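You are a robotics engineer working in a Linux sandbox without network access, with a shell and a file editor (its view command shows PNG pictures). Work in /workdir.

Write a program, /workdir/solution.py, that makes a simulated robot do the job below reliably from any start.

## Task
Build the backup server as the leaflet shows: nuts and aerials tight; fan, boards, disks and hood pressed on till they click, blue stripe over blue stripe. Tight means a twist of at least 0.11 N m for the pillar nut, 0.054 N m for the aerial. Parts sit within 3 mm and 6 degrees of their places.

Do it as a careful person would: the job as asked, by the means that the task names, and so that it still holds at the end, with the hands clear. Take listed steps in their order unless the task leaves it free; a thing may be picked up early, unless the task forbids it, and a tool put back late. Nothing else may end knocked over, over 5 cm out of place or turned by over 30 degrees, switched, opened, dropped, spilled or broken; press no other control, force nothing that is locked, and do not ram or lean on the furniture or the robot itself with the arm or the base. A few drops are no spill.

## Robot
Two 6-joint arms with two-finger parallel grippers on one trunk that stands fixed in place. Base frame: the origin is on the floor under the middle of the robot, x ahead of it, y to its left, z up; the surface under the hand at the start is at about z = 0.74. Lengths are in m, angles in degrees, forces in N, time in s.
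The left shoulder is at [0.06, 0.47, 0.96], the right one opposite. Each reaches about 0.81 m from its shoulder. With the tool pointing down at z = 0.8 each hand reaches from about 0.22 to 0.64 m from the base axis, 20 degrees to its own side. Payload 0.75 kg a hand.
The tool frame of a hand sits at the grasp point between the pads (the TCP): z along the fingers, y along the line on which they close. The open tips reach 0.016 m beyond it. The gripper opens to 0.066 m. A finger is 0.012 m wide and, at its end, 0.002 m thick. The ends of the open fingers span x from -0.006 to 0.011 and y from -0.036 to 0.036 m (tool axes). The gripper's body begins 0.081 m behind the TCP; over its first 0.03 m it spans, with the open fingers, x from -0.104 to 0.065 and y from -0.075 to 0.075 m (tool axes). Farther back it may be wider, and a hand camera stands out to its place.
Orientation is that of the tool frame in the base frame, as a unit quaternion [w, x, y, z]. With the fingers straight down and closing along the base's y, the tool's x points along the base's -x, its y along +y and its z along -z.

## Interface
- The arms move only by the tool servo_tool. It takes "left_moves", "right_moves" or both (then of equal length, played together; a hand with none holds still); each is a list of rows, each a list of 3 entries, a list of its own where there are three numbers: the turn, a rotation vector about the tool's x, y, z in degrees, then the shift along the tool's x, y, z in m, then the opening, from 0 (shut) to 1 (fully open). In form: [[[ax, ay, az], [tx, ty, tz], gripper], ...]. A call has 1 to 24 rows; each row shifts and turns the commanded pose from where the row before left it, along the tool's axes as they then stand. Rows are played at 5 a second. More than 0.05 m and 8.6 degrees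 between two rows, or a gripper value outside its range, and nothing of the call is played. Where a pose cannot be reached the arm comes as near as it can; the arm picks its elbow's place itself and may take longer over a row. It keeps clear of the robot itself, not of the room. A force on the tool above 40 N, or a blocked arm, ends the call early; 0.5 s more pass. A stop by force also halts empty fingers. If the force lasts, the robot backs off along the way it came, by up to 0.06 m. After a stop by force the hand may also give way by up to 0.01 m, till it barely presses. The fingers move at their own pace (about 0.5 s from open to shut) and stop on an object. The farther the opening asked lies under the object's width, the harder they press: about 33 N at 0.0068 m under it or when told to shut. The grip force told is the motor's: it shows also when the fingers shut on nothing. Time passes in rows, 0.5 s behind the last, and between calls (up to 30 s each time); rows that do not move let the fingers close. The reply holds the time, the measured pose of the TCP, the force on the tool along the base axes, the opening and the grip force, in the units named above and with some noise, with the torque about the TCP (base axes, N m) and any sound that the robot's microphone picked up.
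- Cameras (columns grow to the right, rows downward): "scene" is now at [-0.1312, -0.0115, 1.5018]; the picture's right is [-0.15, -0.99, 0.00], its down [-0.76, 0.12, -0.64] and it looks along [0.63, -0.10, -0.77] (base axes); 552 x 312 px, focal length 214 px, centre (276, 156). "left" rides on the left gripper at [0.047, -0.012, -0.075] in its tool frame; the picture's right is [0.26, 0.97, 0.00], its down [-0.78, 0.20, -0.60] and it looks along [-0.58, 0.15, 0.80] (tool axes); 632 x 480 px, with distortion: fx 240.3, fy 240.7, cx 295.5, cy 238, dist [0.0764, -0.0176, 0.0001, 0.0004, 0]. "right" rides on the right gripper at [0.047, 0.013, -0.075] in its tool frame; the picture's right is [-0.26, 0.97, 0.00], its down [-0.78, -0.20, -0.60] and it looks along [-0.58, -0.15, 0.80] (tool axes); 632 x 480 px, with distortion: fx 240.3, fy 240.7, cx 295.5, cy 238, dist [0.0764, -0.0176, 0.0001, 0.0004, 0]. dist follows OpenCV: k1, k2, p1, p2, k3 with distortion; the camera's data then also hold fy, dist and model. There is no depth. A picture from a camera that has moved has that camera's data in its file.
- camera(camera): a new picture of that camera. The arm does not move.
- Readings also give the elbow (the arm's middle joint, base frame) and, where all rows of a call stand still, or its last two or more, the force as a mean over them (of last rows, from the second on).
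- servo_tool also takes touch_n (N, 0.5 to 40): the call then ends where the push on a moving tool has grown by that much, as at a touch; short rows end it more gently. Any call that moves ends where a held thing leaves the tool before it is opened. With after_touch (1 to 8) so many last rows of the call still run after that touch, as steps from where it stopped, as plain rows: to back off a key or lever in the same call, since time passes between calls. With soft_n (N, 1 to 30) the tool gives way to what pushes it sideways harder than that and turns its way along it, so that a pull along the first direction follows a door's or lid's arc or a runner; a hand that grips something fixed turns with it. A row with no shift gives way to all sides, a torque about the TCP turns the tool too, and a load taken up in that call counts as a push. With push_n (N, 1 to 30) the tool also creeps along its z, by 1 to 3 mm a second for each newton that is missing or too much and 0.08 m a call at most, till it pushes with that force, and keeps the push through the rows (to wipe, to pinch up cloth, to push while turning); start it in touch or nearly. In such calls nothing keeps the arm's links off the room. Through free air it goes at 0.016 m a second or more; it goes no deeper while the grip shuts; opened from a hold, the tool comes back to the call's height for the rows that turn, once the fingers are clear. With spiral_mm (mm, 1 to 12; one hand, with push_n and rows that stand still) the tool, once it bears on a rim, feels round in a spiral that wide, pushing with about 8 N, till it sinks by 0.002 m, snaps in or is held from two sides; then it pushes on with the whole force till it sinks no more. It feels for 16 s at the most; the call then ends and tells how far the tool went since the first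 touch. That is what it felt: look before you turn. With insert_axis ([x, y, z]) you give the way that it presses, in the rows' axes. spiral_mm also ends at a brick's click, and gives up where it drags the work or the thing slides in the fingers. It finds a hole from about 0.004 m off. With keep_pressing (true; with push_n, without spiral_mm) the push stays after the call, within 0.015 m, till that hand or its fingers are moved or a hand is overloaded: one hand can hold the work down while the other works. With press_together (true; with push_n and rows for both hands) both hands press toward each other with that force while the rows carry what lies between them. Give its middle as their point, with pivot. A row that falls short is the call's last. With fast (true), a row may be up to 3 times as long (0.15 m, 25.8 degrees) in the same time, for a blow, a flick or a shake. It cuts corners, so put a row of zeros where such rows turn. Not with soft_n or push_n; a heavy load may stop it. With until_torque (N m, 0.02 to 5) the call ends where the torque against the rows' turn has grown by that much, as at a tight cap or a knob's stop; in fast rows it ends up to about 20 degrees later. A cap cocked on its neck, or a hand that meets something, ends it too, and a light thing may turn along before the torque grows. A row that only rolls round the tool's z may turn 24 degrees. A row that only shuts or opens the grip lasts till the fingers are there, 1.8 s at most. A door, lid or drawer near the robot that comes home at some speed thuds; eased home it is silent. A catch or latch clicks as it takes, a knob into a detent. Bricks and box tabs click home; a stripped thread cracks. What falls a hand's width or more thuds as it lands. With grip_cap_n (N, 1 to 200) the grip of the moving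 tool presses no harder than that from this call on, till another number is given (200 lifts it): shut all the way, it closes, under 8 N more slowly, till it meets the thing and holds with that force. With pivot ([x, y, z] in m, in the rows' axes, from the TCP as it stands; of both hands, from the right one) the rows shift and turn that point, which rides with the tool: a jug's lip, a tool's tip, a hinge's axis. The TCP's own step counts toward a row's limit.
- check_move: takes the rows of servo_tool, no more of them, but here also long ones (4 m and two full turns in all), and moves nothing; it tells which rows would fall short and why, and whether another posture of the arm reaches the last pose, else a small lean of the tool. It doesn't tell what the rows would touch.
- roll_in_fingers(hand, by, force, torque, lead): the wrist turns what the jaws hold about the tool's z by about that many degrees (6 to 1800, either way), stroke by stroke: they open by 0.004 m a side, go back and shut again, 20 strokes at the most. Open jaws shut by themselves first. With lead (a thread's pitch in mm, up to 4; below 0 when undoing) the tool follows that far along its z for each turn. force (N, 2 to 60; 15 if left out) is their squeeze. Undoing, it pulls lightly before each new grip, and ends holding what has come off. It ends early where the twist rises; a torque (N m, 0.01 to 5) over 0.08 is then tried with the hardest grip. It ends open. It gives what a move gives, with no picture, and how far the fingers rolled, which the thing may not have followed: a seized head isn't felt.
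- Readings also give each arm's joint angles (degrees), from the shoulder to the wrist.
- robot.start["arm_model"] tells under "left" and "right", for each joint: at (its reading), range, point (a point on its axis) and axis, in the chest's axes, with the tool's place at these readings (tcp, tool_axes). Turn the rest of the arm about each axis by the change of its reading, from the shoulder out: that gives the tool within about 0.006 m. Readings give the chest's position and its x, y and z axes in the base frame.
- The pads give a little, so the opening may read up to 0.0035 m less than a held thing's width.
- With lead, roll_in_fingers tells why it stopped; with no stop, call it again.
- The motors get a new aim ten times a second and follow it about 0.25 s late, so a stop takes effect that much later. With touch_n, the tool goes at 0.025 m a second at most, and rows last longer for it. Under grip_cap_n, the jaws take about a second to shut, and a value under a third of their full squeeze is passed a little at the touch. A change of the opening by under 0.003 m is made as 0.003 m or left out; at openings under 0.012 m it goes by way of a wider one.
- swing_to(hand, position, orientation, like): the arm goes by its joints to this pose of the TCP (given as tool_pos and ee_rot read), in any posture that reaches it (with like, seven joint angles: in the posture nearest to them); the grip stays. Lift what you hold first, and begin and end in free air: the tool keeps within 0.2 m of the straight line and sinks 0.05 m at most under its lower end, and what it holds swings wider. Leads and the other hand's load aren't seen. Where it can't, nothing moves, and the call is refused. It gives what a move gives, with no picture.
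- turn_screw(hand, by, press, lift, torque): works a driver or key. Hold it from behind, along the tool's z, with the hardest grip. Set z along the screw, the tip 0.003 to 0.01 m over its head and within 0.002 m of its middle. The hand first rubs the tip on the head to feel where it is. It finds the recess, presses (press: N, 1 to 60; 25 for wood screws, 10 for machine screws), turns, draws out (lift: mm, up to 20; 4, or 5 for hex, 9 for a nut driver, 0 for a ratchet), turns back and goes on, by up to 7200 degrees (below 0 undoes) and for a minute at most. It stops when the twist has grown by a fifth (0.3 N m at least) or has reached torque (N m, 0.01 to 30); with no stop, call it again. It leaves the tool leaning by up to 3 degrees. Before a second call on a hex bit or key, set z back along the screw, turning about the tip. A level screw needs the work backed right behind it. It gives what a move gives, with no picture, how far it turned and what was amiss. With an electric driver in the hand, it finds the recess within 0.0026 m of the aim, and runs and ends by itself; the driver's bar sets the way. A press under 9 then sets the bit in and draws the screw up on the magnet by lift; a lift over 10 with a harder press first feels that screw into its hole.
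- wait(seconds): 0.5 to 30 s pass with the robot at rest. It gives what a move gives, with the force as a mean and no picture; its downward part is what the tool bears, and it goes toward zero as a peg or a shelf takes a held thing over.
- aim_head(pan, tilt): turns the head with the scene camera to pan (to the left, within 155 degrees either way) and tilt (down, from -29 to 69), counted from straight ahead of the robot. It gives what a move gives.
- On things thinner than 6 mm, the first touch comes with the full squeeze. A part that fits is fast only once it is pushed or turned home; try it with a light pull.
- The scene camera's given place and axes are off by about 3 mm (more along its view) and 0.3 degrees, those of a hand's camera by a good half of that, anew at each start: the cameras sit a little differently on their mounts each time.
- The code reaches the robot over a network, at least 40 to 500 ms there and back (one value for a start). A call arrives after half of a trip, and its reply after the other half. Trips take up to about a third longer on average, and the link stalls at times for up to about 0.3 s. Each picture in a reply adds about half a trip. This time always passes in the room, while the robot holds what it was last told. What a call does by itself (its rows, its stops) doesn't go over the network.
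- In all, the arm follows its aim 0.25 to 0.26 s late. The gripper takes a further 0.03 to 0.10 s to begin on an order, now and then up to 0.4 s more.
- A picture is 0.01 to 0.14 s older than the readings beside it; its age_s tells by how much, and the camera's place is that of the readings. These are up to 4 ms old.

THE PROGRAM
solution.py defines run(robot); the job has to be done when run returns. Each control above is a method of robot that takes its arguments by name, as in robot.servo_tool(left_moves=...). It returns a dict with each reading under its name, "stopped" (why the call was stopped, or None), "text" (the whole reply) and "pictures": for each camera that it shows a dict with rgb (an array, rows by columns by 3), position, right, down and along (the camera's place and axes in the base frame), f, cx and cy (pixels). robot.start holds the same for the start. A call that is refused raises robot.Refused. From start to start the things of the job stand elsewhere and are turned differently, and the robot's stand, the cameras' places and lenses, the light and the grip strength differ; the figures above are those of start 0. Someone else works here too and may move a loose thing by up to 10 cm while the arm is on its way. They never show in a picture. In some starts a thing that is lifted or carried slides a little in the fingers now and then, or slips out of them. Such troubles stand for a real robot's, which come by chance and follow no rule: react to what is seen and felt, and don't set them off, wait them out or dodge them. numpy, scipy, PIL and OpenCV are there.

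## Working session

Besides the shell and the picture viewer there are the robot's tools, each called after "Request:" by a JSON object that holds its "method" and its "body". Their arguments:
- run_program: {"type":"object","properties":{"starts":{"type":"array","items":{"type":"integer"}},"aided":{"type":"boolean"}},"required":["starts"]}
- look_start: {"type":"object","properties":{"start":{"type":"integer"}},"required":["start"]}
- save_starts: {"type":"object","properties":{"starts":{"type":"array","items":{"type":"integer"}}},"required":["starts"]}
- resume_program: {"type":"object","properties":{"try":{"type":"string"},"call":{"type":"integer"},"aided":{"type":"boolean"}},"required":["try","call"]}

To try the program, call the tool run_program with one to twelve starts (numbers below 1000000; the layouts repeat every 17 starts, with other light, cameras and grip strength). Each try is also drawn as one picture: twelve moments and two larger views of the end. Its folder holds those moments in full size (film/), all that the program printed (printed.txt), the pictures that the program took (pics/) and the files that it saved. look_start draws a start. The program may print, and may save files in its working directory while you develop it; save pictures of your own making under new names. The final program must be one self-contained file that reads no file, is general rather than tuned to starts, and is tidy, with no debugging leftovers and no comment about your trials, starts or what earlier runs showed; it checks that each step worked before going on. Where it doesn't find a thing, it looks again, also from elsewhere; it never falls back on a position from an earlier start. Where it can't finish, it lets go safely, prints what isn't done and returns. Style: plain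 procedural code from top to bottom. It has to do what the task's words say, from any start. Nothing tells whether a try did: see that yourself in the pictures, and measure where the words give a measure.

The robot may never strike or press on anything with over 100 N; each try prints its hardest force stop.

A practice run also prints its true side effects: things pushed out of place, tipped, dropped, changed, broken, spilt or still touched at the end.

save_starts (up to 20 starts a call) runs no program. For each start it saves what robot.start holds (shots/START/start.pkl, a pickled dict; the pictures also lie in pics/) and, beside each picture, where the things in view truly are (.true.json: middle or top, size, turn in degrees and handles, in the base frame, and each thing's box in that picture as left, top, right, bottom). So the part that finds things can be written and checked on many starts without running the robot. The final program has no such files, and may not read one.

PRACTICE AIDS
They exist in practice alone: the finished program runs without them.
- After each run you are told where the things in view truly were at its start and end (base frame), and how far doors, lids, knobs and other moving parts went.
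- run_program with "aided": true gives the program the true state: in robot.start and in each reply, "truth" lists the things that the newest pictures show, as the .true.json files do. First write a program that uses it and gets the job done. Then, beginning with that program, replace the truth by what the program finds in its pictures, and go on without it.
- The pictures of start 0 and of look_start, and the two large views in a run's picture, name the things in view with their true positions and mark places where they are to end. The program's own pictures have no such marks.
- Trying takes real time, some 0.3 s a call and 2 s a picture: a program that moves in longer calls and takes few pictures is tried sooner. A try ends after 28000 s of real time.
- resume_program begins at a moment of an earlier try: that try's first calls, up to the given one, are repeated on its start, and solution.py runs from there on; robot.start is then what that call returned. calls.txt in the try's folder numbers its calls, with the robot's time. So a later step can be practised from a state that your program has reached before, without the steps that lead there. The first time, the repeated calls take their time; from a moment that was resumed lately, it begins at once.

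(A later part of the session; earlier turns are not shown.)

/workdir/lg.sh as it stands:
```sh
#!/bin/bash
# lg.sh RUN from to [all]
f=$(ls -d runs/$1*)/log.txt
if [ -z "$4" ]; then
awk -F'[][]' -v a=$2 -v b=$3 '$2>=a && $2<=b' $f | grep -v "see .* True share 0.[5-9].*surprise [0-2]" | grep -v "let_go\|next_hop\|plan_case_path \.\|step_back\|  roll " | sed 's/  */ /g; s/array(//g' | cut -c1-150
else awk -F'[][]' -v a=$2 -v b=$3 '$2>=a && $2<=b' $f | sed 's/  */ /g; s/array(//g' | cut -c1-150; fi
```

```bash
cd /workdir && ./lg.sh 054_start79 225 350 all | cut -c1-200 | head -90
```

```text
[225] roll -10 twist 0.05 w 14.6
[226] roll 62 twist 0.07 w 14.6
[227] roll 135 twist 0.06 w 14.6
[227] take_again left nut 1
[228] roll -155 twist -0.07 w 24.6
[229] see case True share 0.64 n 665 surprise 1.6 [-1.7 -1.9 -0. -0.1 0.1 -0.3]
[232] take_again done 6s ('F [ 0.6 -2.2 -2.1] T [ 0.04 -0.01 0.04] w 14.6 sq 33', [ 1.1, -0.1, 39. ]), 'true [0.351, 0.097, 0.785] yaw 37.0 tilt 0 est
[233] roll -82 twist 0.04 w 14.6
[234] roll -10 twist 0.08 w 14.6
[235] roll 62 twist 0.09 w 14.6
[236] roll 135 twist 0.04 w 14.6
[236] take_again left nut 1
[237] roll -155 twist -0.02 w 24.6
[238] see case True share 0.64 n 657 surprise 2.2 [-2.3 -2.3 0.2 -0.1 0.1 -0.7]
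[242] take_again done 6s ('F [-1.5 1.1 -3.2] T [-0.18 -0.02 -0.01] w 14.6 sq 33', [ 0.7, -0.1, 39.7]), 'true [0.35, 0.1, 0.784] yaw 108.0 tilt 0 est-t
[243] roll -82 twist 0.07 w 14.6
[244] roll -10 twist 0.10 w 14.6
[245] roll 62 twist 0.13 w 14.6
[246] roll 65 twist 0.10 w 14.6
[247] roll 135 twist 0.08 w 14.6
[247] take_again left nut 1
[248] roll -155 twist -0.01 w 24.6
[249] see case True share 0.65 n 658 surprise 1.5 [-1.5 -1.7 0.1 -0.1 0.1 -0.2]
[253] take_again done 6s ('F [-1.3 1.4 -3.2] T [-0.19 -0.03 -0.05] w 14.6 sq 32', [ 0.9, -0. , 40.1]), 'true [0.35, 0.101, 0.784] yaw 179.0 tilt 0 est
[254] roll -82 twist 0.05 w 14.6
[255] roll -10 twist 0.04 w 14.6
[256] roll 62 twist 0.07 w 14.6
[257] roll 135 twist 0.08 w 14.6
[257] take_again left nut 1
[258] roll -155 twist -0.07 w 24.6
[259] see case True share 0.65 n 654 surprise 1.6 [-1.8 -1.7 0.1 -0.1 0. -0.3]
[262] take_again done 6s ('F [ 3.4 -3.2 1.9] T [ 0.12 0.17 -0.03] w 14.6 sq 33', [-0. , -0.4, 40. ]), 'true [0.349, 0.102, 0.783] yaw -109.0 tilt 0 es
[263] roll -82 twist 0.11 w 14.6
[264] roll -10 twist 0.13 w 14.6
[265] roll -8 twist 0.09 w 14.6
[266] roll 62 twist 0.25 w 14.6
[267] roll 65 twist 0.18 w 14.3
[268] roll 67 twist 0.26 w 14.3
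[269] roll 70 twist 0.21 w 14.6
[270] roll 72 twist 0.22 w 14.3
[271] roll 75 twist 0.15 w 14.6
[272] roll 77 twist 0.17 w 14.6
[273] roll 80 twist 0.21 w 14.6
[274] roll 82 twist 0.24 w 14.6
[275] roll 85 twist 0.20 w 14.6
[278] BUILT nut 1 True calls 125 real 198 true [0.349, 0.102, 0.783] yaw -109.0 tilt 0 est-true [ 5. -2. 0.]
[278] CHECKPOINT done nut 1 call 278
[278] next_hop nut 2 . .
[278] next_hop done 20s 
[278] pick left nut 2 [226 209 744 -27 81] lean -67 w 15 at [ 0. 0. 28.]
[283] see nut 2 True share 0.69 n 61 surprise 2.0 [-2. -0.9 0.2 -0.2 0.1 -0. ]
[283] see fan True share 0.73 n 197 surprise 1.6 [-0.1 -0.2 -1.3 -0.2 0. 0. ]
[285] see nut 2 True share 0.66 n 64 surprise 1.6 [-0.6 0.3 -0. -0.1 -0. -0.1]
[288] pick done 15s ('F [-1.6 0.9 2. ] T [0.08 0. 0.04] w 14.6 sq 33', [ 0.1, 0. , 0.1, -0. , 0.1, 0. ]))
[290] see nut 2 True share 0.55 n 47 surprise 1.3 [-0.3 -0.2 0.8 -0.3 0. -0. ]
[290] held nut 2 [-0.5 -0. -0.5 0.1 0.1 -0.2] true [0.238, 0.201, 0.777] yaw -154.0 tilt 83 est-true [ 3. -1. 1.]
[290] put left [ 344 342 740 -135 0]
[291] <servo_tool> stopped in row 6 (left hand): the held thing left the tool; the commanded pose is now the measured one ['heard: thud', 'stopped in 
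[292] lose nut 2
[292] PRINT Setback with the nut 2: the nut 2 is not where it was
[292] CHECKPOINT setback1 call 292
[292] step_back
[320] find_small nut 2 .
[320] find_small done 1s False
[347] find_small nut 2 .
[347] find_small done 2s False
[347] PRINT Setback with the nut 2: nowhere to be seen: nut 2
[347] CHECKPOINT setback2 call 347
[347] step_back
```

View /workdir/runs/054_start79/film.png

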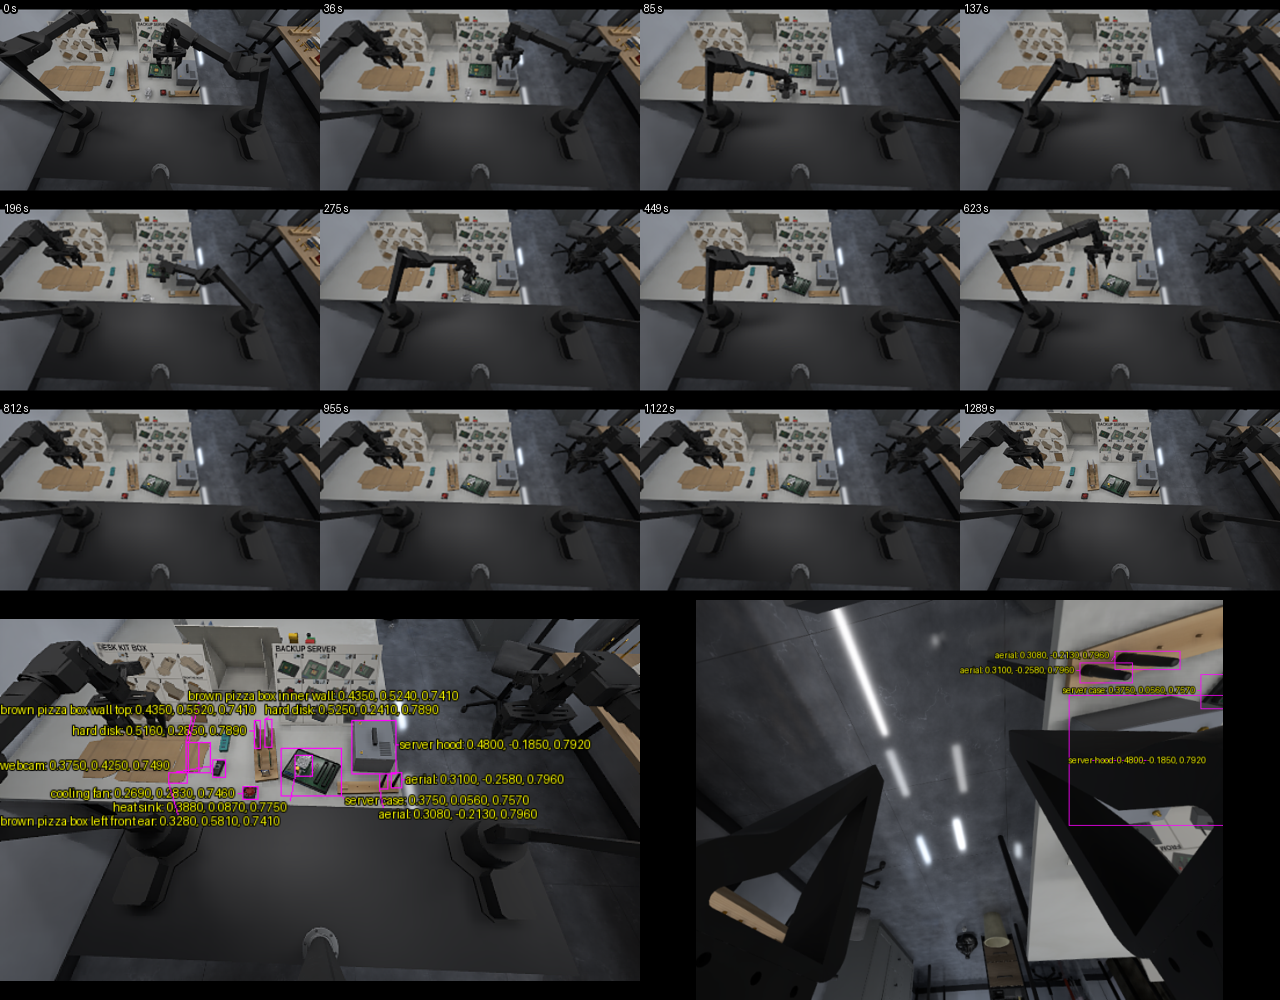

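```bash
cd /workdir && cat src/47_search.py
```

```text
# ---------------------------------------------------------------- searching the table

CELL = 3 * MM
CELLS = np.stack(np.meshgrid(np.arange(0.14, 0.72, CELL), np.arange(-0.45, 0.60, CELL), indexing="ij"), -1)
LYING = {"nut": at(-20, 0, 4.46) @ spin(Y, 82.3 * DEG), "aerial": at(-40, 0, 7.1) @ spin(Y, 91.8 * DEG)}
# The colour that gives a thing away, the height at which it shows (mm), and the turns that its patch leaves open.
SIGNS = {"case": ("board", 10, (0, 180)), "hood": ("hood", 86, (0, 180)), "card holder": ("wood", 14, (0, 180)),
         "peg holder": ("wood", 14, (0, 180)), "fan": ("red", 10, (0, 22, 45, 67)), "nut": ("brass", 8, (0, 180)),
         "heat sink": ("fins", 20, (0, 22, 45, 67, 90, 112, 135, 157)),
         "aerial": ("black", 8, (0, 180))}


def rests_of(name):
    """The ways in which a thing may rest on the table."""
    return ([LYING[kind_of(name)]] if kind_of(name) in LYING else []) + [np.eye(4)]


def tint(rgb):
    """Redness, blueness and brightness, as logarithms against the table's colour."""
    level = np.log((np.asarray(rgb, np.float32) + 8) / (np.array(LOOKS["table"][0], np.float32) + 8))
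    return np.stack([level[..., 0] - level[..., 1], level[..., 2] - level[..., 1], level[..., 1]], -1)


def likeness(view, look):
    """How much each pixel looks like this material, from 0 to 1."""
    if "tint" not in view:
        view["tint"] = tint(view["image"] / view["gain"].astype(np.float32))
    aim = tint(LOOKS[{"fins": "table", "black": "soot"}.get(look, look)][0])
    colour, strength = view["tint"][..., :2], norm(aim[:2])
    if strength < 0.2:
        off = (view["tint"] - aim) / (0.07 + 0.1 * strength, 0.07 + 0.1 * strength, {"table": 0.5, "hood": 0.3, "black": 0.45}.get(look, 0.7))
    else:
        along, across = colour @ aim[:2] / strength, colour @ (aim[1], -aim[0]) / strength
        off = np.dstack([np.log(np.maximum(along, 1e-3) / strength) / (0.45 if look == "wood" else 0.75),
                         np.arctan2(across, along) / 0.25, (view["tint"][..., 2] - aim[2]) / 0.8])
    like = np.exp(-0.5 * (np.square(np.square(off))).sum(-1)).astype(np.float32)
    if look == "fins":
        grey = np.log(view["rgb"].mean(-1, dtype=np.float32) + 20)
        stripes = cv2.medianBlur(cv2.blur(np.abs(grey - cv2.medianBlur(grey, 5)), (3, 3)), 5)
        like = cv2.blur(like, (5, 5)) * np.clip(stripes / 0.04 - 0.5, 0, 1)
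    return like


def camera_of(view):
    node = NODES[view["hand"]]
    return tool_pose(view["hand"], view["joints"] + node["offsets"]) @ NODES[view["hand"] + " camera"]["pose"]


def table_map(views, look, height, but=None):
    """For each cell of the table, the best likeness that any view shows at this height over it.

    Fingers and shaded walls are black too, so for that look only cells count that nothing known hides.
    """
    points = np.dstack([CELLS, np.full(CELLS.shape[:2], TABLE_Z + height)])
    best = np.zeros(CELLS.shape[:2], np.float32)
    for view in views:
        seen = apply(inverse(camera_of(view)), points)
        pixels = project(view, seen)
        shows = in_picture(view, pixels) & (seen[..., 2] > 0.05)
        if look == "black":
            shows &= SESSION["bare"] > 0.012
            shows[shows] = cast(seen[shows] / seen[shows, 2:], bodies_in(recall(view), but), Z)[0] > seen[shows, 2]
            shows = cv2.erode(shows.astype(np.uint8), np.ones((3, 3)))
        best = np.maximum(best, sample(likeness(view, look), pixels) * shows)
    return best


def stencil(shape, rest, look):
    """The thing from above: positive where it has this look, negative on a band round that patch."""
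    size = int(np.abs(apply(rest, [shape["low"], shape["high"]])).max() * 1.5 / CELL + 7)
    inside = np.zeros((2 * size + 1, 2 * size + 1), np.uint8)
    for solid in [solid for solid in shape["solids"] if solid["look"] == look or solid["seen"] == 1]:
        outline = apply(rest, solid_corners(solid))[:, 1::-1] / CELL + size
        cv2.fillConvexPoly(inside, cv2.convexHull(np.round(outline * 16).astype(np.int32)), int(solid["look"] == look), shift=4)
    outer = cv2.fillConvexPoly(inside.copy(), cv2.convexHull(cv2.findNonZero(inside)), 1)
    band = cv2.dilate(outer, np.ones((11, 11))) - cv2.dilate(outer, np.ones((3, 3)))
    return (inside / inside.sum() - band / band.sum()).astype(np.float32)


def likely_places(name, views, rest, count):
    """The poses on the table at which the views show the most of the thing's colour."""
    look, height, turns = SIGNS[kind_of(name)]
    found = table_map(views, look, height * MM, name)
    for thing in THINGS:
        if thing in NODES and not rides_on(thing, name) and pose_of(thing)[2, 3] < TABLE_Z + 0.05:
            if SIGNS.get(kind_of(thing), ("",))[0] == look or kind_of(thing) in ("hood", "disk"):
                found[covered(thing, CELL)] = 0
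    if kind_of(name) == "aerial":
        found += covered("hood", 0) * table_map(views, look, pose_of("hood")[2, 3] - TABLE_Z + (86 + height) * MM, name)
    kernel = stencil(shape_of(name), rest, look)
    yaws = np.arange(0, 360 if name == "case" else 180, 5 if len(turns) < 3 else 30)
    middle = (len(kernel) // 2,) * 2
    scores = np.array([cv2.filter2D(found, -1, cv2.warpAffine(kernel, cv2.getRotationMatrix2D(middle, float(yaw), 1), kernel.shape),
                                    borderType=cv2.BORDER_CONSTANT) for yaw in yaws])
    best, places = scores.max(0), []
    while len(places) < count and best.max() > 0.15:
        cell = np.unravel_index(best.argmax(), best.shape)
        places.append([flat(*CELLS[cell], (yaws[scores[:, cell[0], cell[1]].argmax()] + extra) * DEG) for extra in turns])
        best[norm(CELLS - CELLS[cell]) < 0.025] = 0
    return places


def best_first(views, name):
    worth = [shown(view, name) for view in views]
    return [views[i] for i in np.argsort(worth)[::-1] if worth[i] > 0.05 * max(worth)]


def support(view, name):
    """The share of a thing's edges that the view shows at their places."""
    eye = inverse(pose_of(recall(view)["hand"] + " camera"))
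    pose = eye @ pose_of(name)
    edges = visible_edges(view, shape_of(name), pose, bodies_in(view), eye[:3, 2])
    if len(edges["points"]) < 8:
        return 0.25
    find_edges(view, edges, pose, 4)
    return edge_misfit(view, edges, pose, 2.5)[1].mean()


def stands_out(view, name):
    """From 0 to 1, how well the view's colours tell a rod from what would show without it. Edges alone are too few."""
    if kind_of(name) not in RODS:
        return 1.0
    eye = inverse(pose_of(recall(view)["hand"] + " camera"))
    points = apply(eye @ pose_of(name), np.outer(np.linspace(0.1, 0.9, 12), shape_of(name)["high"] * Z)[:, None] + 2 * MM * circle(4))
    points = points.reshape(-1, 3)
    (depth, there, _), (behind, gone, _) = (cast(points / points[:, 2:], bodies_in(view, but), eye[:3, 2]) for but in (None, name))
    seen, there, gone = tint(sample(view["image"], project(view, points)[None])[0] / view["gain"]), tint(there), tint(gone)
    votes = np.sign(norm(seen - gone) - norm(seen - there)) * (norm(there - gone) > 0.6)
    return np.clip(2.5 * votes[depth < behind].sum() / max((depth < behind).sum(), 8), 0, 1)


def stored_in(holder):
    return [part for part in STORES if STORES[part][0] == holder and part not in SESSION["origins"]]


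def lay(name, place, rest, shifts, turns):
    """Notes a thing as resting on the table; a holder is noted with its parts."""
    rolls = kind_of(name) in RODS and rest[2, 2] < 0.9
    note(name, None, place @ rest,
         spread_about(inverse(rest), (shifts, shifts, 7 if rolls else 0.2), (0.1, 15 if rolls else 0.1, turns)))
    for part in stored_in(name):
        note(part, name, STORES[part][1], spread((0.5, 0.5, 0.2), 1.0))


def on_top(name, place, rest):
    """The place, lifted till the thing lies on what is there."""
    lifted = frame(p=np.outer(np.arange(0, 0.11, 2 * MM), Z)) @ place
    return lifted[(clearance(lifted @ rest, balls_of(name), [name], table=False) > -1.5 * MM).argmax()]


def credit(name):
    """How credible a thing is where it is noted: not at all where its twin is, and less where the fingers have missed it."""
    if any(kind_of(twin) == kind_of(name) and norm(between(twin, name)[:3, 3]) < 8 * MM
           for twin in THINGS if twin in NODES and twin != name):
        return 0
    return 0.75 ** sum(missed == name and norm(place - pose_of(name)[:3, 3]) < 0.012 for missed, place in SESSION["misses"])


def trial_places(name, views, rest):
    """Fits a thing at its likely places. Gives each one that a view bears out, with its score."""
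    trials, turns = [], 3 if name in LARGE else 9
    for places in likely_places(name, views, rest, 3):
        if name not in LARGE:
            tops = [on_top(name, place, rest) for place in places]
            places = [top for top in tops if top[2, 3] > TABLE_Z + 4 * MM] + places
        lay(name, places[0], rest, 4, turns)
        for view in best_first(views, name)[:1 if name in LARGE else 2]:
            for place in places:
                lay(name, place, rest, 4, turns)
                fit = fit_thing(recall(view), name)
                if fit is not None and fit["share"] > 0.3:
                    NODES[name]["pose"] = pose_of(view["hand"] + " camera") @ fit["pose"]
                    shares = [fit["share"]] + [support(view, part) for part in stored_in(name)]
                    score = np.mean(shares) * (1 - 5 / len(fit["edges"]["points"])) * stands_out(view, name)
                    trials += [(score * credit(name), place, rest, turns)] if score > 0.36 and credit(name) else []
        if trials and max(trial[0] for trial in trials) > 0.62:
            break
    return trials


def search(name, views, rests):
    """Looks for a thing anywhere on the table, resting in one of these ways, and notes it. False if no view shows it."""
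    before = beliefs()
    trials = [trial for rest in rests for trial in trial_places(name, views, rest)]
    if not trials:
        believe(*before)
        return False
    place, rest, turns = max(trials, key=lambda trial: trial[0])[1:]
    lay(name, place, rest, 4, turns)
    for view in best_first(views, name):
        notice(recall(view), name)
    return True


def ground(name):
    """Takes in that a loose part touches what lies under it."""
    drops = np.arange(10, -18, -0.25) * MM
    gaps = clearance(frame(p=np.outer(drops, Z)) @ pose_of(name), balls_of(name), [name])
    clear = gaps > min(gaps[0] - 0.1 * MM, 0)
    if not clear.all():
        level = frame(pose_of(name)[:3, :3].T)
        insist(None, name, above(pose_of(name), drops[clear.argmin()]), spread_about(level, (50, 50, 0.4), 90))


def think_again(views):
    """Goes through the views once more from the present estimate, which is now near enough for every fit."""
    DOUBT[:] = 0
    for hand in HANDS:
        loosen(hand, WOBBLE)
        loosen(hand + " camera", MOUNT_DOUBT)
        loosen(hand + " joints", 0.15 * OFFSETS_DOUBT)
    calibrate(views)
    found = [name for name in THINGS if name in NODES and NODES[name]["parent"] is None]
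    for name in found:
        rest = rests_of(name)[0]
        lay(name, pose_of(name) @ inverse(rest), rest, 4, 3)
    for name in found:
        for view in best_first(views, name):
            notice(recall(view), name)
        if kind_of(name) in RODS:
            ground(name)


def covered(name, margin, pose=None):
    """The cells of the table that lie under a thing or within this margin of it."""
    shape, pose = shape_of(name), pose_of(name) if pose is None else pose
    corners = apply(pose, shape["low"] + (shape["high"] - shape["low"]) * np.array(list(np.ndindex(2, 2, 2))))
    cells = np.zeros(CELLS.shape[:2], np.uint8)
    cv2.fillConvexPoly(cells, cv2.convexHull(np.round((corners[:, :2] - CELLS[0, 0])[:, ::-1] / CELL).astype(np.int32)), 1)
    return cv2.distanceTransform(1 - cells, cv2.DIST_L2, 5) * CELL <= margin


def map_the_table(views):
    """Notes for each cell how far it is from the table's edges and from things that are no part of the job."""
    bare = table_map(views, "table", 0) > 0.3
    under = np.any([covered(name, 0) for name in THINGS], axis=0)
    rows, columns = np.flatnonzero(under.any(1)), np.flatnonzero(under.any(0))
    SESSION["far"] = CELLS[rows[-1], 0, 0] + 0.01
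    bare |= np.any([covered(name, 0.045 if name == "hood" else 0.02) for name in THINGS], axis=0)
    near = np.flatnonzero(bare[:, columns[0]:columns[-1]].mean(1) > 0.75)[0]
    SESSION["near"] = CELLS[near, 0, 0]
    bare[:near] = bare[rows[-1] + 4:] = bare[:, :max(columns[0] - 3, 0)] = False
    bare = cv2.medianBlur(bare.astype(np.uint8), 5)
    SESSION["bare"] = cv2.distanceTransform(np.pad(bare, 1), cv2.DIST_L2, 5)[1:-1, 1:-1] * CELL


def camera_at(x, y, z, tip, swivel):
    """A hand's camera that looks down, tipped forward and swivelled by so many degrees."""
    return frame(turn(Z, swivel * DEG) @ turn(Y, -tip * DEG) @ np.array([[0, 1, 0], [1, 0, 0], [0, 0, -1]]), (x, y, z))


LOOKOUTS = ({"left": ((0.30, 0.13, 1.09, 22, 0), (0.31, 0.10, 1.12, 48, -10), (0.33, 0.33, 1.12, 50, 5), (0.29, 0.32, 1.13, 28, 0)),
             "right": ((0.30, -0.13, 1.09, 20, 0), (0.28, -0.06, 1.12, 38, 10), (0.34, -0.14, 1.12, 52, 0))},
            {"left": ((0.42, 0.19, 1.08, 38, -30), (0.47, 0.32, 1.08, 34, 0), (0.29, 0.05, 1.08, 24, -20), (0.38, 0.46, 1.10, 25, 0)),
             "right": ((0.42, -0.19, 1.08, 38, 30), (0.47, -0.33, 1.08, 32, 10), (0.30, -0.30, 1.08, 15, 0))})


def views_from(lookouts):
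    views = []
    for hand in HANDS:
        if held_by(hand) != "hood":
            park(other(hand))
            if not held_by(hand):
                set_width(hand, FULL_WIDTH)
            for lookout in lookouts[hand]:
                travel(hand, joints_for(hand, camera_at(*lookout) @ inverse(MOUNTS[hand])))
                views.append(take_view(hand))
            park(hand)
    return views


def first_survey():
    """Finds all that the job needs, and maps the table."""
    views = []
    for lookouts in LOOKOUTS:
        views += views_from(lookouts)
        calibrate(views)
        missing = [name for name in LARGE + ("fan", "heat sink", "nut 1", "nut 2")
                   if name not in NODES and not search(name, views, rests_of(name)[:1])]
        if not missing:
            think_again(views)
            map_the_table(views)
        back_to_now()
        if not missing:
            return
    raise Trouble("not found: " + ", ".join(missing))


def still_near(name, views):
    """Looks for a thing within a few centimetres of where it was."""
    face = face_of(name)
    return any([notice(recall(view), face, creep(shifts, shifts / 2), name)
                for view, shifts in zip(best_first(views, face), (8, 2, 2))])


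def sits_on_seat(name):
    """True if a part stands on its seat, whether fast or not."""
    offs = np.array([to_twist(pose) for pose in inverse(SEATS[name][1]) @ between(SEATS[name][0], name) @ seat_turns(name)])
    return norm(offs * (1, 1, 0.5, 0.02, 0.02, 0.01)).min() < 3.5 * MM


def find_large(name, views):
    """Notes where the views show the case, the hood or a holder that has gone astray. False if they do not."""
    if name in NODES and still_near(name, views):
        return True
    if face_of(name) == name:
        return search(name, views, rests_of(name))
    seat = SEATS["hood"][1]
    if not search("hood", views, [seat]):
        return False
    note("case", None, pose_of("hood") @ inverse(seat), creep(2, 1))
    note("hood", "case", seat, spread(0.2, 0.1))
    return True


def haunts(name):
    """Where a part may be (parent, pose, doubt): where it was, where it was taken from, and on its seat.

    The processor has no colour that gives it away, so it is also tried all round those places.
    """
    base, seat = SEATS[name]
    nodes = [node for node in (NODES.get(name), SESSION["origins"].get(name)) if node]
    if name in SESSION["origins"] and (base == "case" or in_place(base)):
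        nodes.append(dict(parent=base, pose=seat @ shift(z=2 * MM)))
    places = [(node["parent"], node["pose"], spread(2, 3)) for node in nodes]
    if name == "processor":
        ends, spots = np.array([(pose_of(parent) @ pose)[:2, 3] for parent, pose, _ in places]), CELLS[::12, ::12].reshape(-1, 2)
        near = (norm(spots[:, None] - ends).mean(1) < norm(ends - ends.mean(0)).mean() + 0.08) & (SESSION["bare"][::12, ::12].ravel() > 0)
        places += [(None, on_top(name, flat(*spot, 0), np.eye(4)), spread((8, 8, 1), (0.5, 0.5, 18))) for spot in spots[near]]
    return places


def find_small(name, views):
    """Notes where the views best show a part that has gone astray. False if nowhere."""
    before, trials, base = beliefs(), [], SEATS[name][0]
    for haunt in haunts(name) + [None]:
        believe(*before)
        if haunt:
            note(name, *haunt)
            found = any([notice(recall(view), name) for view in best_first(views, name)[:2]])
        else:
            found = kind_of(name) in SIGNS and search(name, views, rests_of(name))
        share = np.mean([support(view, name) * stands_out(view, name) for view in best_first(views, name)[:2]] or 0) if found else 0
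        trials += [(share * credit(name), beliefs())] if share > 0.4 and credit(name) else []
    believe(*max(trials, key=lambda trial: trial[0])[1] if trials else before)
    if trials and base in NODES and sits_on_seat(name):
        attach(name, base)
    elif trials and NODES[name]["parent"] in (None, base):
        attach(name, None)
        ground(name)
    if trials:
        SESSION["origins"].setdefault(name, dict(NODES[name]))
    return bool(trials)


def find_strays():
    """Looks all over the table for the things that have gone astray."""
    views = []
    for lookouts in LOOKOUTS:
        if not SESSION["astray"]:
            return
        views += views_from(lookouts)
        for name in LARGE:
            if name not in SESSION["astray"] and NODES[name]["parent"] is None:
                still_near(name, views)
        for name in sorted(SESSION["astray"], key=lambda name: (name not in LARGE, THINGS.index(name))):
            was = pose_of(name)[:3, 3] if name in NODES else np.zeros(3)
            if (find_large if name in LARGE else find_small)(name, views):
                SESSION["astray"].remove(name)
                if norm(pose_of(name)[:3, 3] - was) < 5 * MM and name not in [missed for missed, _ in SESSION["misses"]]:
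                    SESSION["dim"].add(name)
        back_to_now()
    if SESSION["astray"]:
        raise Trouble("nowhere to be seen: " + ", ".join(SESSION["astray"]))
```

```bash
cd /workdir && grep -n "camera" runs/054_start79/calls.txt | awk -F: '$1>285 && $1<350' | cut -c1-60 | tr '\n' ';'; echo; ./lg.sh 054_start71 770 850 | head -50; echo; ./lg.sh 054_start72 640 720 | head -30;  echo; ./lg.sh 054_start72 820 900 | head -30; echo; ./lg.sh 054_start80 525 570 | head -20
```

```text
290:290 612.6 s camera;297:297 625.0 s camera;300:300 629.1 s camera;303:303 634.0 s camera;306:306 637.9 s camera;312:312 648.8 s camera;315:315 652.6 s camera;318:318 656.6 s camera;324:324 671.3 s camera;327:327 675.5 s camera;330:330 681.2 s camera;333:333 687.7 s camera;339:339 698.5 s camera;342:342 702.8 s camera;345:345 707.3 s camera;
[770] push to 4.3 2N -> [-0. -1.7 7. ] [ 0.4 -0.4 0.1] F [ 1.7 4.3 -0.9] T [ 0.05 -0.06 0.07] w 8.7 sq 33
[772] push to 4.3 2N -> [1.7 3.2 8. ] [ 0.1 -0.6 0.1] F [-2.9 -8.6 1.3] T [ 0.16 -0.12 0.03] w 8.7 sq 33
[773] line_up right [-75 52 89 45 0] 0.0118 False
[776] see aerial 1 False share 0.05 n 20 surprise 2.0 [-0.5 -0. 0.4 -0. -0.5 -0. ]
[776] see aerial 1 False share 0.36 n 20 surprise 2.0 [-4.8 0. -7.2 0. 6.9 0. ]
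[776] held aerial 1 [-1.1 0.1 0.2 0.3 1.2 0.1] true [0.288, 0.115, 0.923] yaw 74.0 tilt 10 est-true [-0. 2. -0.]
[778] see aerial 1 False share 0.09 n 20 surprise 2.0 [-1.3 -0.1 0.3 -0.1 0.1 0. ]
[778] see aerial 1 False share 0.21 n 43 surprise 2.8 [17.5 -0.2 -5.6 -0.2 -8.8 0. ]
[778] held aerial 1 [-1.1 0.1 0.2 0.3 1.2 0.1] true [0.292, 0.125, 0.899] yaw 74.0 tilt 9 est-true [0. 2. 0.]
[779] line_up done 6s [-1.1 0.1 0.2 0.3 1.2 0.1]
[780] push to 5.3 2N -> [-5. 1.4 -0.2] [-0. 0.6 0.1] F [-2.9 -8.6 -1.1] T [0.03 0.01 0.05] w 8.7 sq 33
[782] push to 3.3 2N -> [-0.2 -1.3 10.9] [ 0.1 -0.2 -0.2] F [-1.9 -9.3 -1.6] T [ 0.03 -0.04 0.06] w 8.7 sq 33
[784] push to 7.4 2N -> [2.6 0. 7.6] [-0.1 -0.2 -0. ] F [-3.5 -8.3 2.6] T [ 0.19 -0.07 0.02] w 8.7 sq 33
[784] start_thread right [-72 52 93 45 0]
[785] push to 3.4 0N -> [3.9 2. 7.8] [ 0.2 -0.4 0. ] F [1.3 4.4 3.8] T [-0.12 0.12 -0.06] w 8.7 sq 33
[787] <servo_tool> None ['heard: thud']
[788] start_thread done 4s F [ 2.3 4.7 -0.4] T [ 0.05 -0.04 -0.05] w 19.7 sq 0
[788] pick left aerial 1 [292 127 841 1 0] lean 0 w 9 at [ 0. 0. 68.]
[796] see aerial 1 False share 0.16 n 49 surprise 1.2 [-0.3 -0.4 -0. -0. -0. 0.1]
[798] see aerial 1 False share 0.15 n 63 surprise 1.5 [-0.2 -0.4 0.1 0.2 -0.1 0. ]
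[801] lose aerial 1
[801] MISSED aerial 1 wanted 9.3 F [-0.6 0.8 0.7] T [-0.03 -0.08 0.02] w 0.0 sq 26
[801] PRINT Setback with the aerial 1: the aerial 1 is not where it was
[801] CHECKPOINT setback1 call 801
[830] find_large case .
[830] find_large done 0s (None, [368., 77., 741.]), np.float64(1.0), 'true [0.368, 0.075, 0.757] yaw 1.0 tilt 0 est-true [0. 2. 1.]')
[830] find_small aerial 1 .
[830] find_small done 3s (None, [373., 158., 747.]), np.float64(-0.03), 'true [0.333, 0.156, 0.746] yaw -92.0 tilt 93 est-true [-2. 2. -0.]')
[830] plan_case_path done 2s 
[830] draw_case .
[830] pick left case [368 77 741 1 0] lean 0 w 14 at [ 0. 0. 105.]
[839] pick done 11s ('F [ 1.7 -1.5 6. ] T [ 0.17 0.3 -0.02] w 15.6 sq 33', [-0. , -0. , -0.2, 0. , 0. , -0. ]))
[841] carrying [366.8 75.8 741.5 1.5 -0.3 0.5] [ 0.3 -0.2 -0.5 -0.5 0.5 -0. ] load 5.0 F [-8.2 12.5 -3.6] T [-0.16 -0.2 0.08] w 15.6 sq 33 true [0.368
[843] carrying [366.5 69. 741.8 1.2 0.3 -0.2] [ 0.2 -0.2 -0.6 -0.5 0.5 -0.1] load 5.0 F [ 3.5 -3.6 -14.6] T [ 0.1 0.22 -0.03] w 15.6 sq 33 true [0.368
[848] draw_case done 23s ([ 1.3, -0.1, -0.1, -0. , -0. , 0.2]), 'true [0.368, 0.067, 0.757] yaw 1.0 tilt 0 est-true [-1. 2. 1.]')
[848] PRINT Setback with the aerial 1: no grip leads the aerial 1 to its seat
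[848] CHECKPOINT setback2 call 848
[848] plan_case_path done 2s 
[848] draw_case .
[848] pick right case [367 69 740 1 0] lean -40 w 14 at [ 0. 0. 105.]

[641] push to 3.3 2N -> [-0.8 0.8 4.1] [-0.2 0. -0.1] F [4. 7.5 0.9] T [-0.06 0.02 0.03] w 8.7 sq 34
[641] start_thread right [-76 53 89 -30 0]
[642] push to 3.4 0N -> [0.2 0.8 5.5] [-0. -0.2 -0. ] F [ 3.3 9.1 -0.3] T [-0.1 -0.02 -0.04] w 8.7 sq 33
[645] start_thread done 4s F [ 0.3 1.5 -2.8] T [ 0.07 -0.05 -0.03] w 19.8 sq 0
[645] pick left aerial 1 [328 110 841 77 0] lean 0 w 9 at [ 0. 0. 68.]
[652] see aerial 1 False share 0.09 n 58 surprise 1.5 [-0.1 -0.4 0.2 0.4 0. 0. ]
[654] see aerial 1 False share 0.04 n 72 surprise 1.6 [-0.5 -0.3 0.2 0.2 -0. 0.1]
[659] lose aerial 1
[659] MISSED aerial 1 wanted 9.3 F [-0.9 0.4 1.7] T [-0.03 -0.03 0.06] w 0.0 sq 26
[659] PRINT Setback with the aerial 1: the aerial 1 is not where it was
[659] CHECKPOINT setback1 call 659
[687] find_large case .
[687] find_large done 0s (None, [394., 170., 740.]), np.float64(1.0), 'true [0.392, 0.169, 0.757] yaw 77.0 tilt 0 est-true [2. 1. 1.]')
[687] find_small aerial 1 .
[687] find_small done 4s (None, [330., 114., 851.]), np.float64(-0.09), 'true [0.342, 0.156, 0.842] yaw -20.0 tilt 93 est-true [ 1. -2. 5.]')
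[687] pick left aerial 1 [ 330 114 851 -109 95] lean -50 w 10 at [ 0. 0. 55.]
[695] pick done 11s ('F [ 1.9 -0.3 4.3] T [ 0.05 0.1 -0.05] w 8.7 sq 33', [-0.6, 0. , -0.4, -0. , -0.1, -0. ]))
[697] held aerial 1 [-0.8 -0.1 0.2 -0.1 -3.6 0.1] true [0.341, 0.155, 0.871] yaw -21.0 tilt 93 est-true [2. 2. 3.]
[697] line_up left [-75 52 89 -15 0] 0.0118 False
[701] held aerial 1 [-0.6 -0.1 0.4 -0.1 -3.9 0.1] true [0.327, 0.108, 0.923] yaw -2.0 tilt 1 est-true [ 2. 0. -1.]
[703] held aerial 1 [-0.5 -0.2 0.5 -0.1 -4. 0.1] true [0.326, 0.11, 0.896] yaw -2.0 tilt 2 est-true [ 2. -1. -0.]
[704] line_up done 10s [-0.5 -0.2 0.5 -0.1 -4. 0.1]
[705] push to 5.3 2N -> [-0.3 2.3 8. ] [-0.7 0.3 0.1] F [ 2.6 -2.6 2.7] T [ 0.04 -0.1 -0.06] w 8.7 sq 33
[707] push to 4.5 2N -> [-1.3 0.3 4.2] [-0.2 -0.1 -0.2] F [ 1.9 -5. 7.5] T [0.08 0.14 0.06] w 8.7 sq 33
[707] start_thread left [-76 52 90 -15 0]
[708] push to 3.4 0N -> [-1.4 0.4 4.2] [-0. -0.1 0.1] F [-3.6 7.3 2. ] T [-0.06 -0.09 -0.02] w 8.7 sq 33
[711] start_thread done 5s F [-0.1 1.4 -2. ] T [-0.1 -0.04 -0.02] w 19.8 sq 0
[711] pick left aerial 1 [327 109 840 77 0] lean 0 w 9 at [ 0. 0. 68.]

[820] held aerial 2 [-0.3 0. 0.2 0.4 -0.7 0. ] true [0.294, -0.03, 0.814] yaw 0.0 tilt 1 est-true [ 3. 2. -1.]
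[820] line_up left [75 52 89 45 0] 0.0118 False
[824] see hood True share 0.78 n 207 surprise 3.0 [ 0.9 1.7 -1.7 -0.5 -0.3 -0.1]
[824] held aerial 2 [-0.1 0. 0.2 0.3 -0.8 0. ] true [0.36, 0.258, 0.923] yaw 119.0 tilt 1 est-true [2. 1. 2.]
[826] held aerial 2 [ 0. 0. 0.1 0.3 -0.9 -0. ] true [0.357, 0.26, 0.894] yaw 119.0 tilt 1 est-true [3. 1. 1.]
[827] line_up done 10s [ 0. 0. 0.1 0.3 -0.9 -0. ]
[828] push to 5.3 2N -> [-2.9 -0.9 9.1] [-0.3 0.7 -0.1] F [ 1.4 0.2 11.9] T [ 0.16 0.11 -0.04] w 8.0 sq 33
[830] push to 5.6 2N -> [-0.6 -1.6 9.4] [-0.2 0.6 -0.1] F [-3.4 1.4 7.3] T [-0.04 -0.04 -0.11] w 8.0 sq 33
[832] push to 5.9 2N -> [-1.6 -2.4 9.2] [-0.4 0.7 -0.1] F [ 1.8 -0.5 12.7] T [ 0.12 0.17 -0.05] w 8.0 sq 33
[834] push to 5.9 2N -> [-0.3 -2.3 9.1] [-0.3 0.8 -0.2] F [ 0.1 -1. 13. ] T [ 0.1 0.19 -0.07] w 8.0 sq 34
[835] line_up left [75 52 89 45 0] 0.0118 False
[838] see aerial 2 True share 0.37 n 41 surprise 1.4 [ 0.3 -0.2 -0.2 -0.1 0. 0. ]
[838] held aerial 2 [-0.2 0. 0.2 0.3 -0.9 0. ] true [0.357, 0.261, 0.922] yaw 119.0 tilt 5 est-true [ 4. -0. 1.]
[840] see aerial 2 True share 0.35 n 38 surprise 0.8 [ 0. -0.1 -0.2 -0.1 0.1 -0. ]
[840] held aerial 2 [-0.4 0. 0.4 0.4 -0.8 0. ] true [0.355, 0.261, 0.895] yaw 119.0 tilt 5 est-true [4. 0. 0.]
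[841] line_up done 6s [-0.4 0. 0.4 0.4 -0.8 0. ]
[842] push to 5.3 2N -> [-2.4 0.4 8.2] [-0.2 0.3 0.3] F [ 2.2 -0.8 10.9] T [0.11 0.11 0.09] w 8.0 sq 33
[844] push to 4.7 2N -> [1.5 3.3 2.5] [ 0.2 -0.3 -0.3] F [ 0.7 -0.8 1.5] T [ 0.03 0.06 -0.06] w 8.0 sq 32
[844] start_thread left [76 55 90 45 0]
[845] push to 3.4 0N -> [1.1 2.5 2.3] [-0.1 0.2 0.1] F [ 3.8 -2.8 0.2] T [ 0.04 0.1 -0.05] w 8.0 sq 34
[846] start_thread done 5s F [ 1. -1.5 0.7] T [0.01 0.05 0.03] w 8.2 sq 33
[847] take_again left aerial 2
[848] <servo_tool> None ['heard: thud']
[852] lose aerial 2
[852] MISSED aerial 2 wanted 9.3 F [-3.7 2.9 -0.7] T [-0.05 0.01 -0.05] w 0.0 sq 25
[852] PRINT Setback with the aerial 2: the aerial 2 is not where it was
[852] CHECKPOINT setback2 call 852
[881] find_large case .
[881] find_large done 0s (None, [390., 175., 740.]), np.float64(1.0), 'true [0.388, 0.173, 0.757] yaw 75.0 tilt 0 est-true [2. 2. 1.]')
[881] find_small aerial 2 .

[526] BUILT memory 2 True calls 31 real 51 true [0.456, 0.156, 0.767] yaw 30.0 tilt 0 est-true [-5. 4. 0.]
[526] CHECKPOINT done memory 2 call 526
[526] pick left disk 1 [504 368 753 -78 0] lean 0 w 10 at [ 0. 0. 60.]
[531] see card holder True share 0.46 n 210 surprise 1.1 [ 0.2 -0.6 -0.5 0.1 0.1 -0.3]
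[531] see disk 1 True share 0.47 n 151 surprise 1.6 [-0.6 -0.2 -0.4 -0.5 -0.3 0.1]
[533] see card holder True share 0.41 n 229 surprise 0.7 [-0. 0.1 -0.1 0.1 0.1 -0. ]
[533] see disk 1 True share 0.42 n 156 surprise 1.5 [-0.4 0.3 -0.1 -0. 0.3 -0. ]
[535] pick done 12s ('F [ 1.1 -1.4 2.3] T [0.01 0.01 0.08] w 8.9 sq 33', [-0.8, 0. , -0.4, 0. , -0.1, -0. ]))
[536] <servo_tool> stopped in row 8 (left hand): the held thing left the tool; the commanded pose is now the measured one ['stopped in row 8 (left han
[537] lose disk 1
[537] PRINT Setback with the disk 1: the disk 1 is not where it was
[537] CHECKPOINT setback1 call 537
[565] find_small disk 1 .
[565] find_small done 0s ('card holder', [504., 369., 752.]), np.float64(1.0), 'true [0.508, 0.363, 0.789] yaw -78.0 tilt 0 est-true [-5. 6. -2.]')
[565] pick left disk 1 [504 369 752 -78 1] lean 0 w 10 at [ 0. 0. 60.]
[569] see disk 1 True share 0.47 n 131 surprise 2.2 [-1.1 -0.4 -2.2 0.1 -0.3 -0.4]
```

```bash
cd /workdir && ./lg.sh 054_start70 440 650 | cut -c1-165 | head -120; grep -l spiral exp/* | head
```

```text
[440] see wireless card True share 0.41 n 84 surprise 0.7 [ 0.1 -0.2 -0.1 -0.1 0. -0. ]
[442] pick done 10s ('F [ 2.4 -1.7 5.3] T [0.07 0.06 0.02] w 2.9 sq 32', [ 0.3, -0. , -0.8, -0. , -0.3, 0. ]))
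[444] held wireless card [ 0.3 -0. -0.8 -0. -0.3 0. ] true [0.428, 0.263, 0.8] yaw -84.0 tilt 0 est-true [ 2. 0. -0.]
[444] line_up left [-68 -55 12 0 0] 0.0101 False
[449] held wireless card [ 0.3 -0. -0.8 -0. -0.3 0. ] true [0.408, 0.023, 0.809] yaw 27.0 tilt 0 est-true [ 3. 0. -1.]
[451] held wireless card [ 0.3 -0. -0.8 -0. -0.3 0. ] true [0.406, 0.024, 0.782] yaw 27.0 tilt 0 est-true [ 4. 0. -1.]
[453] line_up done 17s [ 0.3 -0. -0.8 -0. -0.3 0. ]
[454] push to 3.6 2N -> [1. 0.1 4.4] [0.2 0. 0.1] F [-6.9 10.1 5.3] T [ 0.1 -0.07 0.01] w 2.9 sq 33
[455] push to 0.0 3N -> [1. 0.1 2.1] [ 0. -0. 0.1] F [-1. 2.6 9.2] T [ 0.11 -0.03 0.01] w 2.9 sq 32
[456] <servo_tool> None ['heard: snap']
[456] push to 0.0 9N -> [ 1. 0.3 -1.4] [ 0. -0. 0.1] F [ 0.9 -2. 12.3] T [0.04 0.08 0. ] w 2.9 sq 32
[460] BUILT wireless card True calls 27 real 40 true [0.407, 0.024, 0.768] yaw 27.0 tilt 0 est-true [3. 0. 0.]
[460] CHECKPOINT done wireless card call 460
[460] pick left memory 1 [490 293 754 -84 0] lean 0 w 4 at [ 0. 0. 24.]
[468] pick done 10s ('F [-0.1 0.6 3.4] T [-0.05 0.04 -0.02] w 2.9 sq 32', [-0.1, 0. , 0.2, 0. , -0.1, -0. ]))
[470] held memory 1 [-0.1 0. 0.2 0. -0.1 -0. ] true [0.487, 0.291, 0.799] yaw -85.0 tilt 2 est-true [ 2. 2. -1.]
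[470] line_up left [-79 0 12 0 0] 0.0101 False
[474] held memory 1 [-0.1 0. 0.2 0. -0.1 -0. ] true [0.372, 0.068, 0.808] yaw 27.0 tilt 0 est-true [ 2. 0. -1.]
[476] held memory 1 [-0.1 0. 0.2 0. -0.1 -0. ] true [0.372, 0.068, 0.78] yaw 27.0 tilt 0 est-true [ 3. 0. -1.]
[478] line_up done 14s [-0.1 0. 0.2 0. -0.1 -0. ]
[479] push to 3.6 2N -> [ 0.2 -1.3 5.5] [-0.3 -0.2 -0. ] F [-3.8 6.7 6.1] T [-0.14 -0.04 -0.03] w 2.9 sq 32
[480] push to 0.5 3N -> [ 0.8 -0.8 4.4] [ 0.2 0.1 -0. ] F [-7.9 10.4 11.5] T [-0.23 -0.1 -0.09] w 2.9 sq 32
[481] push to 0.0 3N -> [ 0.7 -0.2 2.8] [ 0.1 0.1 -0. ] F [-1. 3.5 11.5] T [-0.05 0.05 0.03] w 2.9 sq 32
[482] push to 0.0 3N -> [ 0.8 -0.1 2.8] [ 0.2 -0.1 -0.2] F [-4.5 6.9 11.4] T [-0.02 0.07 0. ] w 2.9 sq 32
[483] push to 0.0 9N -> [0.8 0.3 1.7] [ 0.3 -0.1 -0. ] F [-3. 5.6 15.5] T [ 0.09 0.12 -0.01] w 2.9 sq 32
[484] push to 0.0 14N -> [0.8 0.3 1.7] [ 0.4 -0. -0.1] F [-5.9 9.5 20.2] T [-0.19 -0.03 -0.07] w 2.9 sq 32
[485] push to 0.0 19N -> [0.7 0.4 1.6] [ 0.5 -0. -0.1] F [-0.7 2.1 24.5] T [ 0.17 0.1 -0.04] w 2.9 sq 32
[486] push to 0.0 24N -> [0.7 0.3 1.6] [ 0.4 0. -0.1] F [ 1.8 0. 30.3] T [0.31 0.21 0.02] w 2.9 sq 32
[487] push to 0.0 29N -> [0.4 0.1 0.4] [ 0.2 -0. -0.1] F [ 1.2 0.4 35.6] T [ 0.08 0.03 -0.02] w 2.9 sq 32
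[488] push to 0.0 33N -> [0.5 0.1 0.2] [ 0.4 -0. -0.1] F [-0.9 5.4 37. ] T [ 0.27 0.21 -0.01] w 2.9 sq 32
[488] square_up left
[489] <servo_tool> None ['heard: snap']
[496] square_up done 22s [-0.1 0. 8.5 0. -0.1 -0. ]
[496] PRINT Setback with the memory 1: the memory 1 does not go home
[496] CHECKPOINT setback1 call 496
[497] line_up left [-79 0 12 0 0] 0.0101 True
[498] <servo_tool> None ['heard: pop, thud']
[500] see case False share 0.04 n 612 surprise 1.8 [-1.5 0.8 -0.9 -0. 0.2 0.5]
[500] see case False share 0.04 n 642 surprise 0.9 [-2.6 1.3 -0. -0.1 0. 0.2]
[500] see case False share 0.05 n 602 surprise 0.7 [-3.7 1.3 0.2 -0. -0. 2.2]
[500] lose case
[500] PRINT Setback with the memory 1: the case is not where it was
[500] CHECKPOINT setback2 call 500
[526] find_large case .
[526] find_large done 2s (None, [412., 204., 740.]), np.float64(1.0), 'true [0.409, 0.203, 0.757] yaw 4.0 tilt 0 est-true [3. 1. 0.]')
[526] line_up left [-79 0 12 0 0] 0.0101 True
[529] held memory 1 [-0.1 0. 8.5 0. -0.1 -0. ] true [0.331, 0.197, 0.819] yaw 4.0 tilt 1 est-true [ 2. -0. -12.]
[534] see case True share 0.47 n 585 surprise 3.2 [ 2.5 3.7 2.5 0.3 -0.4 -0.2]
[534] see memory 1 False share 0.32 n 91 surprise 3.1 [-0. 0.5 9.9 1.3 0.1 -0.1]
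[534] see memory 1 False share 0.31 n 85 surprise 2.0 [-0. 0.6 10.1 1.5 -0. -0.1]
[537] WATCH memory 1 [ 0.4 -1. 39.5 -0.1 -0.2 0. ] -> [-0.3 1.8 37.8 0.3 0.1 0. ]
[539] held memory 1 [-0.1 0. 8.5 0. -0.1 -0. ] true [0.33, 0.197, 0.793] yaw 4.0 tilt 0 est-true [ 3. 1. -12.]
[540] line_up done 25s [-0.1 0. 8.5 0. -0.1 -0. ]
[541] push to 3.6 2N -> [-0.7 0.7 2.3] [ 0.3 -0. -0.1] F [ 0.7 -0.7 2.1] T [ 0.02 0.06 -0.01] w 2.9 sq 32
[542] push to 0.0 9N -> [-3.9 3.3 -4.3] [0.5 0.5 0.2] F [ 0. -0.7 7.3] T [ 0.23 -0.02 0.05] w 2.9 sq 32
[542] square_up left
[553] square_up done 16s [-0.1 0. -3.2 0. -0.1 -0. ]
[553] PRINT Setback with the memory 1: the memory 1 does not go home
[553] CHECKPOINT setback3 call 553
[554] line_up left [-79 0 12 0 0] 0.0101 True
[558] held memory 1 [-0.1 0. -3.2 0. -0.1 -0. ] true [0.331, 0.199, 0.807] yaw 4.0 tilt 0 est-true [ 3. 0. -0.]
[563] see memory 1 True share 0.47 n 117 surprise 0.7 [ 0.4 0.6 0.2 -0.6 -0.2 -0.1]
[566] WATCH memory 1 [ 0.6 0.9 39.3 -0.1 -0.1 -0.2] -> [-0.6 2.9 38.3 -0.3 -0.1 -0.4]
[568] held memory 1 [ 0.7 -0. -3.7 -0.2 -0.7 0.1] true [0.33, 0.197, 0.78] yaw 4.0 tilt 1 est-true [3. 2. 1.]
[569] line_up done 31s [ 0.7 -0. -3.7 -0.2 -0.7 0.1]
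[570] push to 3.6 2N -> [0.1 0.4 5. ] [ 0.1 -0.1 -0.3] F [-1. 1.7 7. ] T [-0.08 -0.05 -0.05] w 2.9 sq 32
[571] push to 0.0 3N -> [0.4 0.7 3.2] [ 0. 0.1 -0.1] F [-3.7 1.2 14.9] T [ 0.12 0.13 -0.04] w 2.9 sq 32
[572] push to 0.0 3N -> [0.4 0.6 2.8] [ 0.2 -0.3 0.1] F [-1. 0.8 15.9] T [ 0.15 0.18 -0.03] w 2.9 sq 31
[573] push to 0.0 3N -> [-0.1 0.7 2.3] [ 0.1 0. -0.1] F [-4.7 2.8 10. ] T [-0.02 -0.02 0.04] w 2.9 sq 33
[574] <servo_tool> None ['heard: snap']
[574] push to 0.0 9N -> [-0.1 0.8 -0.4] [ 0.1 0. -0.1] F [ 0.3 0.8 10.6] T [-0.02 0.01 0.03] w 2.9 sq 32
[578] BUILT memory 1 True calls 118 real 204 true [0.33, 0.198, 0.767] yaw 4.0 tilt 0 est-true [3. 1. 0.]
[578] CHECKPOINT done memory 1 call 578
[578] pick left memory 2 [494 249 753 -84 0] lean 8 w 4 at [ 0. 0. 24.]
[583] see card holder False share 0.05 n 325 surprise 1.6 [-1.8 0.2 0.6 -0. 0.2 -0.1]
[583] see card holder False share 0.07 n 288 surprise 2.6 [ 8.1 -1.8 -0.3 -0. -0.1 0.4]
[583] see card holder False share 0.15 n 547 surprise 3.7 [ -4.7 0.4 -0.4 -0.1 -0.1 -14.5]
[583] lose card holder
[583] PRINT Setback with the memory 2: the card holder is not where it was
[583] CHECKPOINT setback4 call 583
[610] find_large card holder .
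[610] find_large done 1s (None, [555., 324., 740.]), np.float64(1.0), None)
[610] pick left memory 2 [503 309 754 -98 0] lean 0 w 4 at [ 0. 0. 24.]
[614] see memory 2 False share 0.21 n 136 surprise 1.2 [ 0.4 0.1 0. -0.2 1. 0.1]
[616] see memory 2 False share 0.20 n 162 surprise 1.5 [ 0.6 0.1 0. -0.2 1. -0. ]
[617] PRINT Setback with the memory 2: the fingers do not get round the memory 2
[617] CHECKPOINT setback5 call 617
[618] pick left memory 2 [503 309 754 -98 0] lean 0 w 4 at [ 0. 0. 24.]
[622] see memory 2 False share 0.12 n 116 surprise 1.4 [ 0.4 -0. -0. 0.1 1.1 0.1]
[624] see memory 2 False share 0.09 n 138 surprise 2.0 [ 0.7 0.3 -0. 0. 1.4 0.2]
[625] PRINT Setback with the memory 2: the fingers do not get round the memory 2
[625] CHECKPOINT setback6 call 625
[626] pick left memory 2 [503 309 754 -98 0] lean 0 w 4 at [ 0. 0. 24.]
[630] see memory 2 False share 0.16 n 132 surprise 1.0 [ 0.4 -0.1 0. 0. 0.6 0. ]
[632] see memory 2 False share 0.14 n 146 surprise 1.9 [ 0.5 0.2 -0. -0.2 1.7 -0.1]
[634] PRINT Setback with the memory 2: the fingers do not get round the memory 2
[634] CHECKPOINT setback7 call 634
[635] pick left memory 2 [503 309 754 -98 0] lean 0 w 4 at [ 0. 0. 24.]
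[639] see memory 2 False share 0.16 n 126 surprise 1.1 [ 0.4 -0.2 0. 0.1 0.6 0. ]
[641] see memory 2 False share 0.12 n 147 surprise 1.6 [ 0.5 0. -0. 0. 1.3 0. ]
[643] pick done 7s ('F [0. 0.6 3.5] T [ 0.01 -0.06 -0.02] w 2.9 sq 32', [-0.8, 0. , -1.3, 0. , -0.2, 0. ]))
[645] held memory 2 [-0.8 0. -1.3 0. -0.2 0. ] true [0.501, 0.306, 0.798] yaw -98.0 tilt 0 est-true [ 1. 2. -1.]
[645] line_up left [13 0 12 0 0] 0.0101 False
[649] held memory 2 [-0.8 0. -1.3 0. -0.2 0. ] true [0.422, 0.203, 0.808] yaw 4.0 tilt 0 est-true [ 2. 1. -1.]
```

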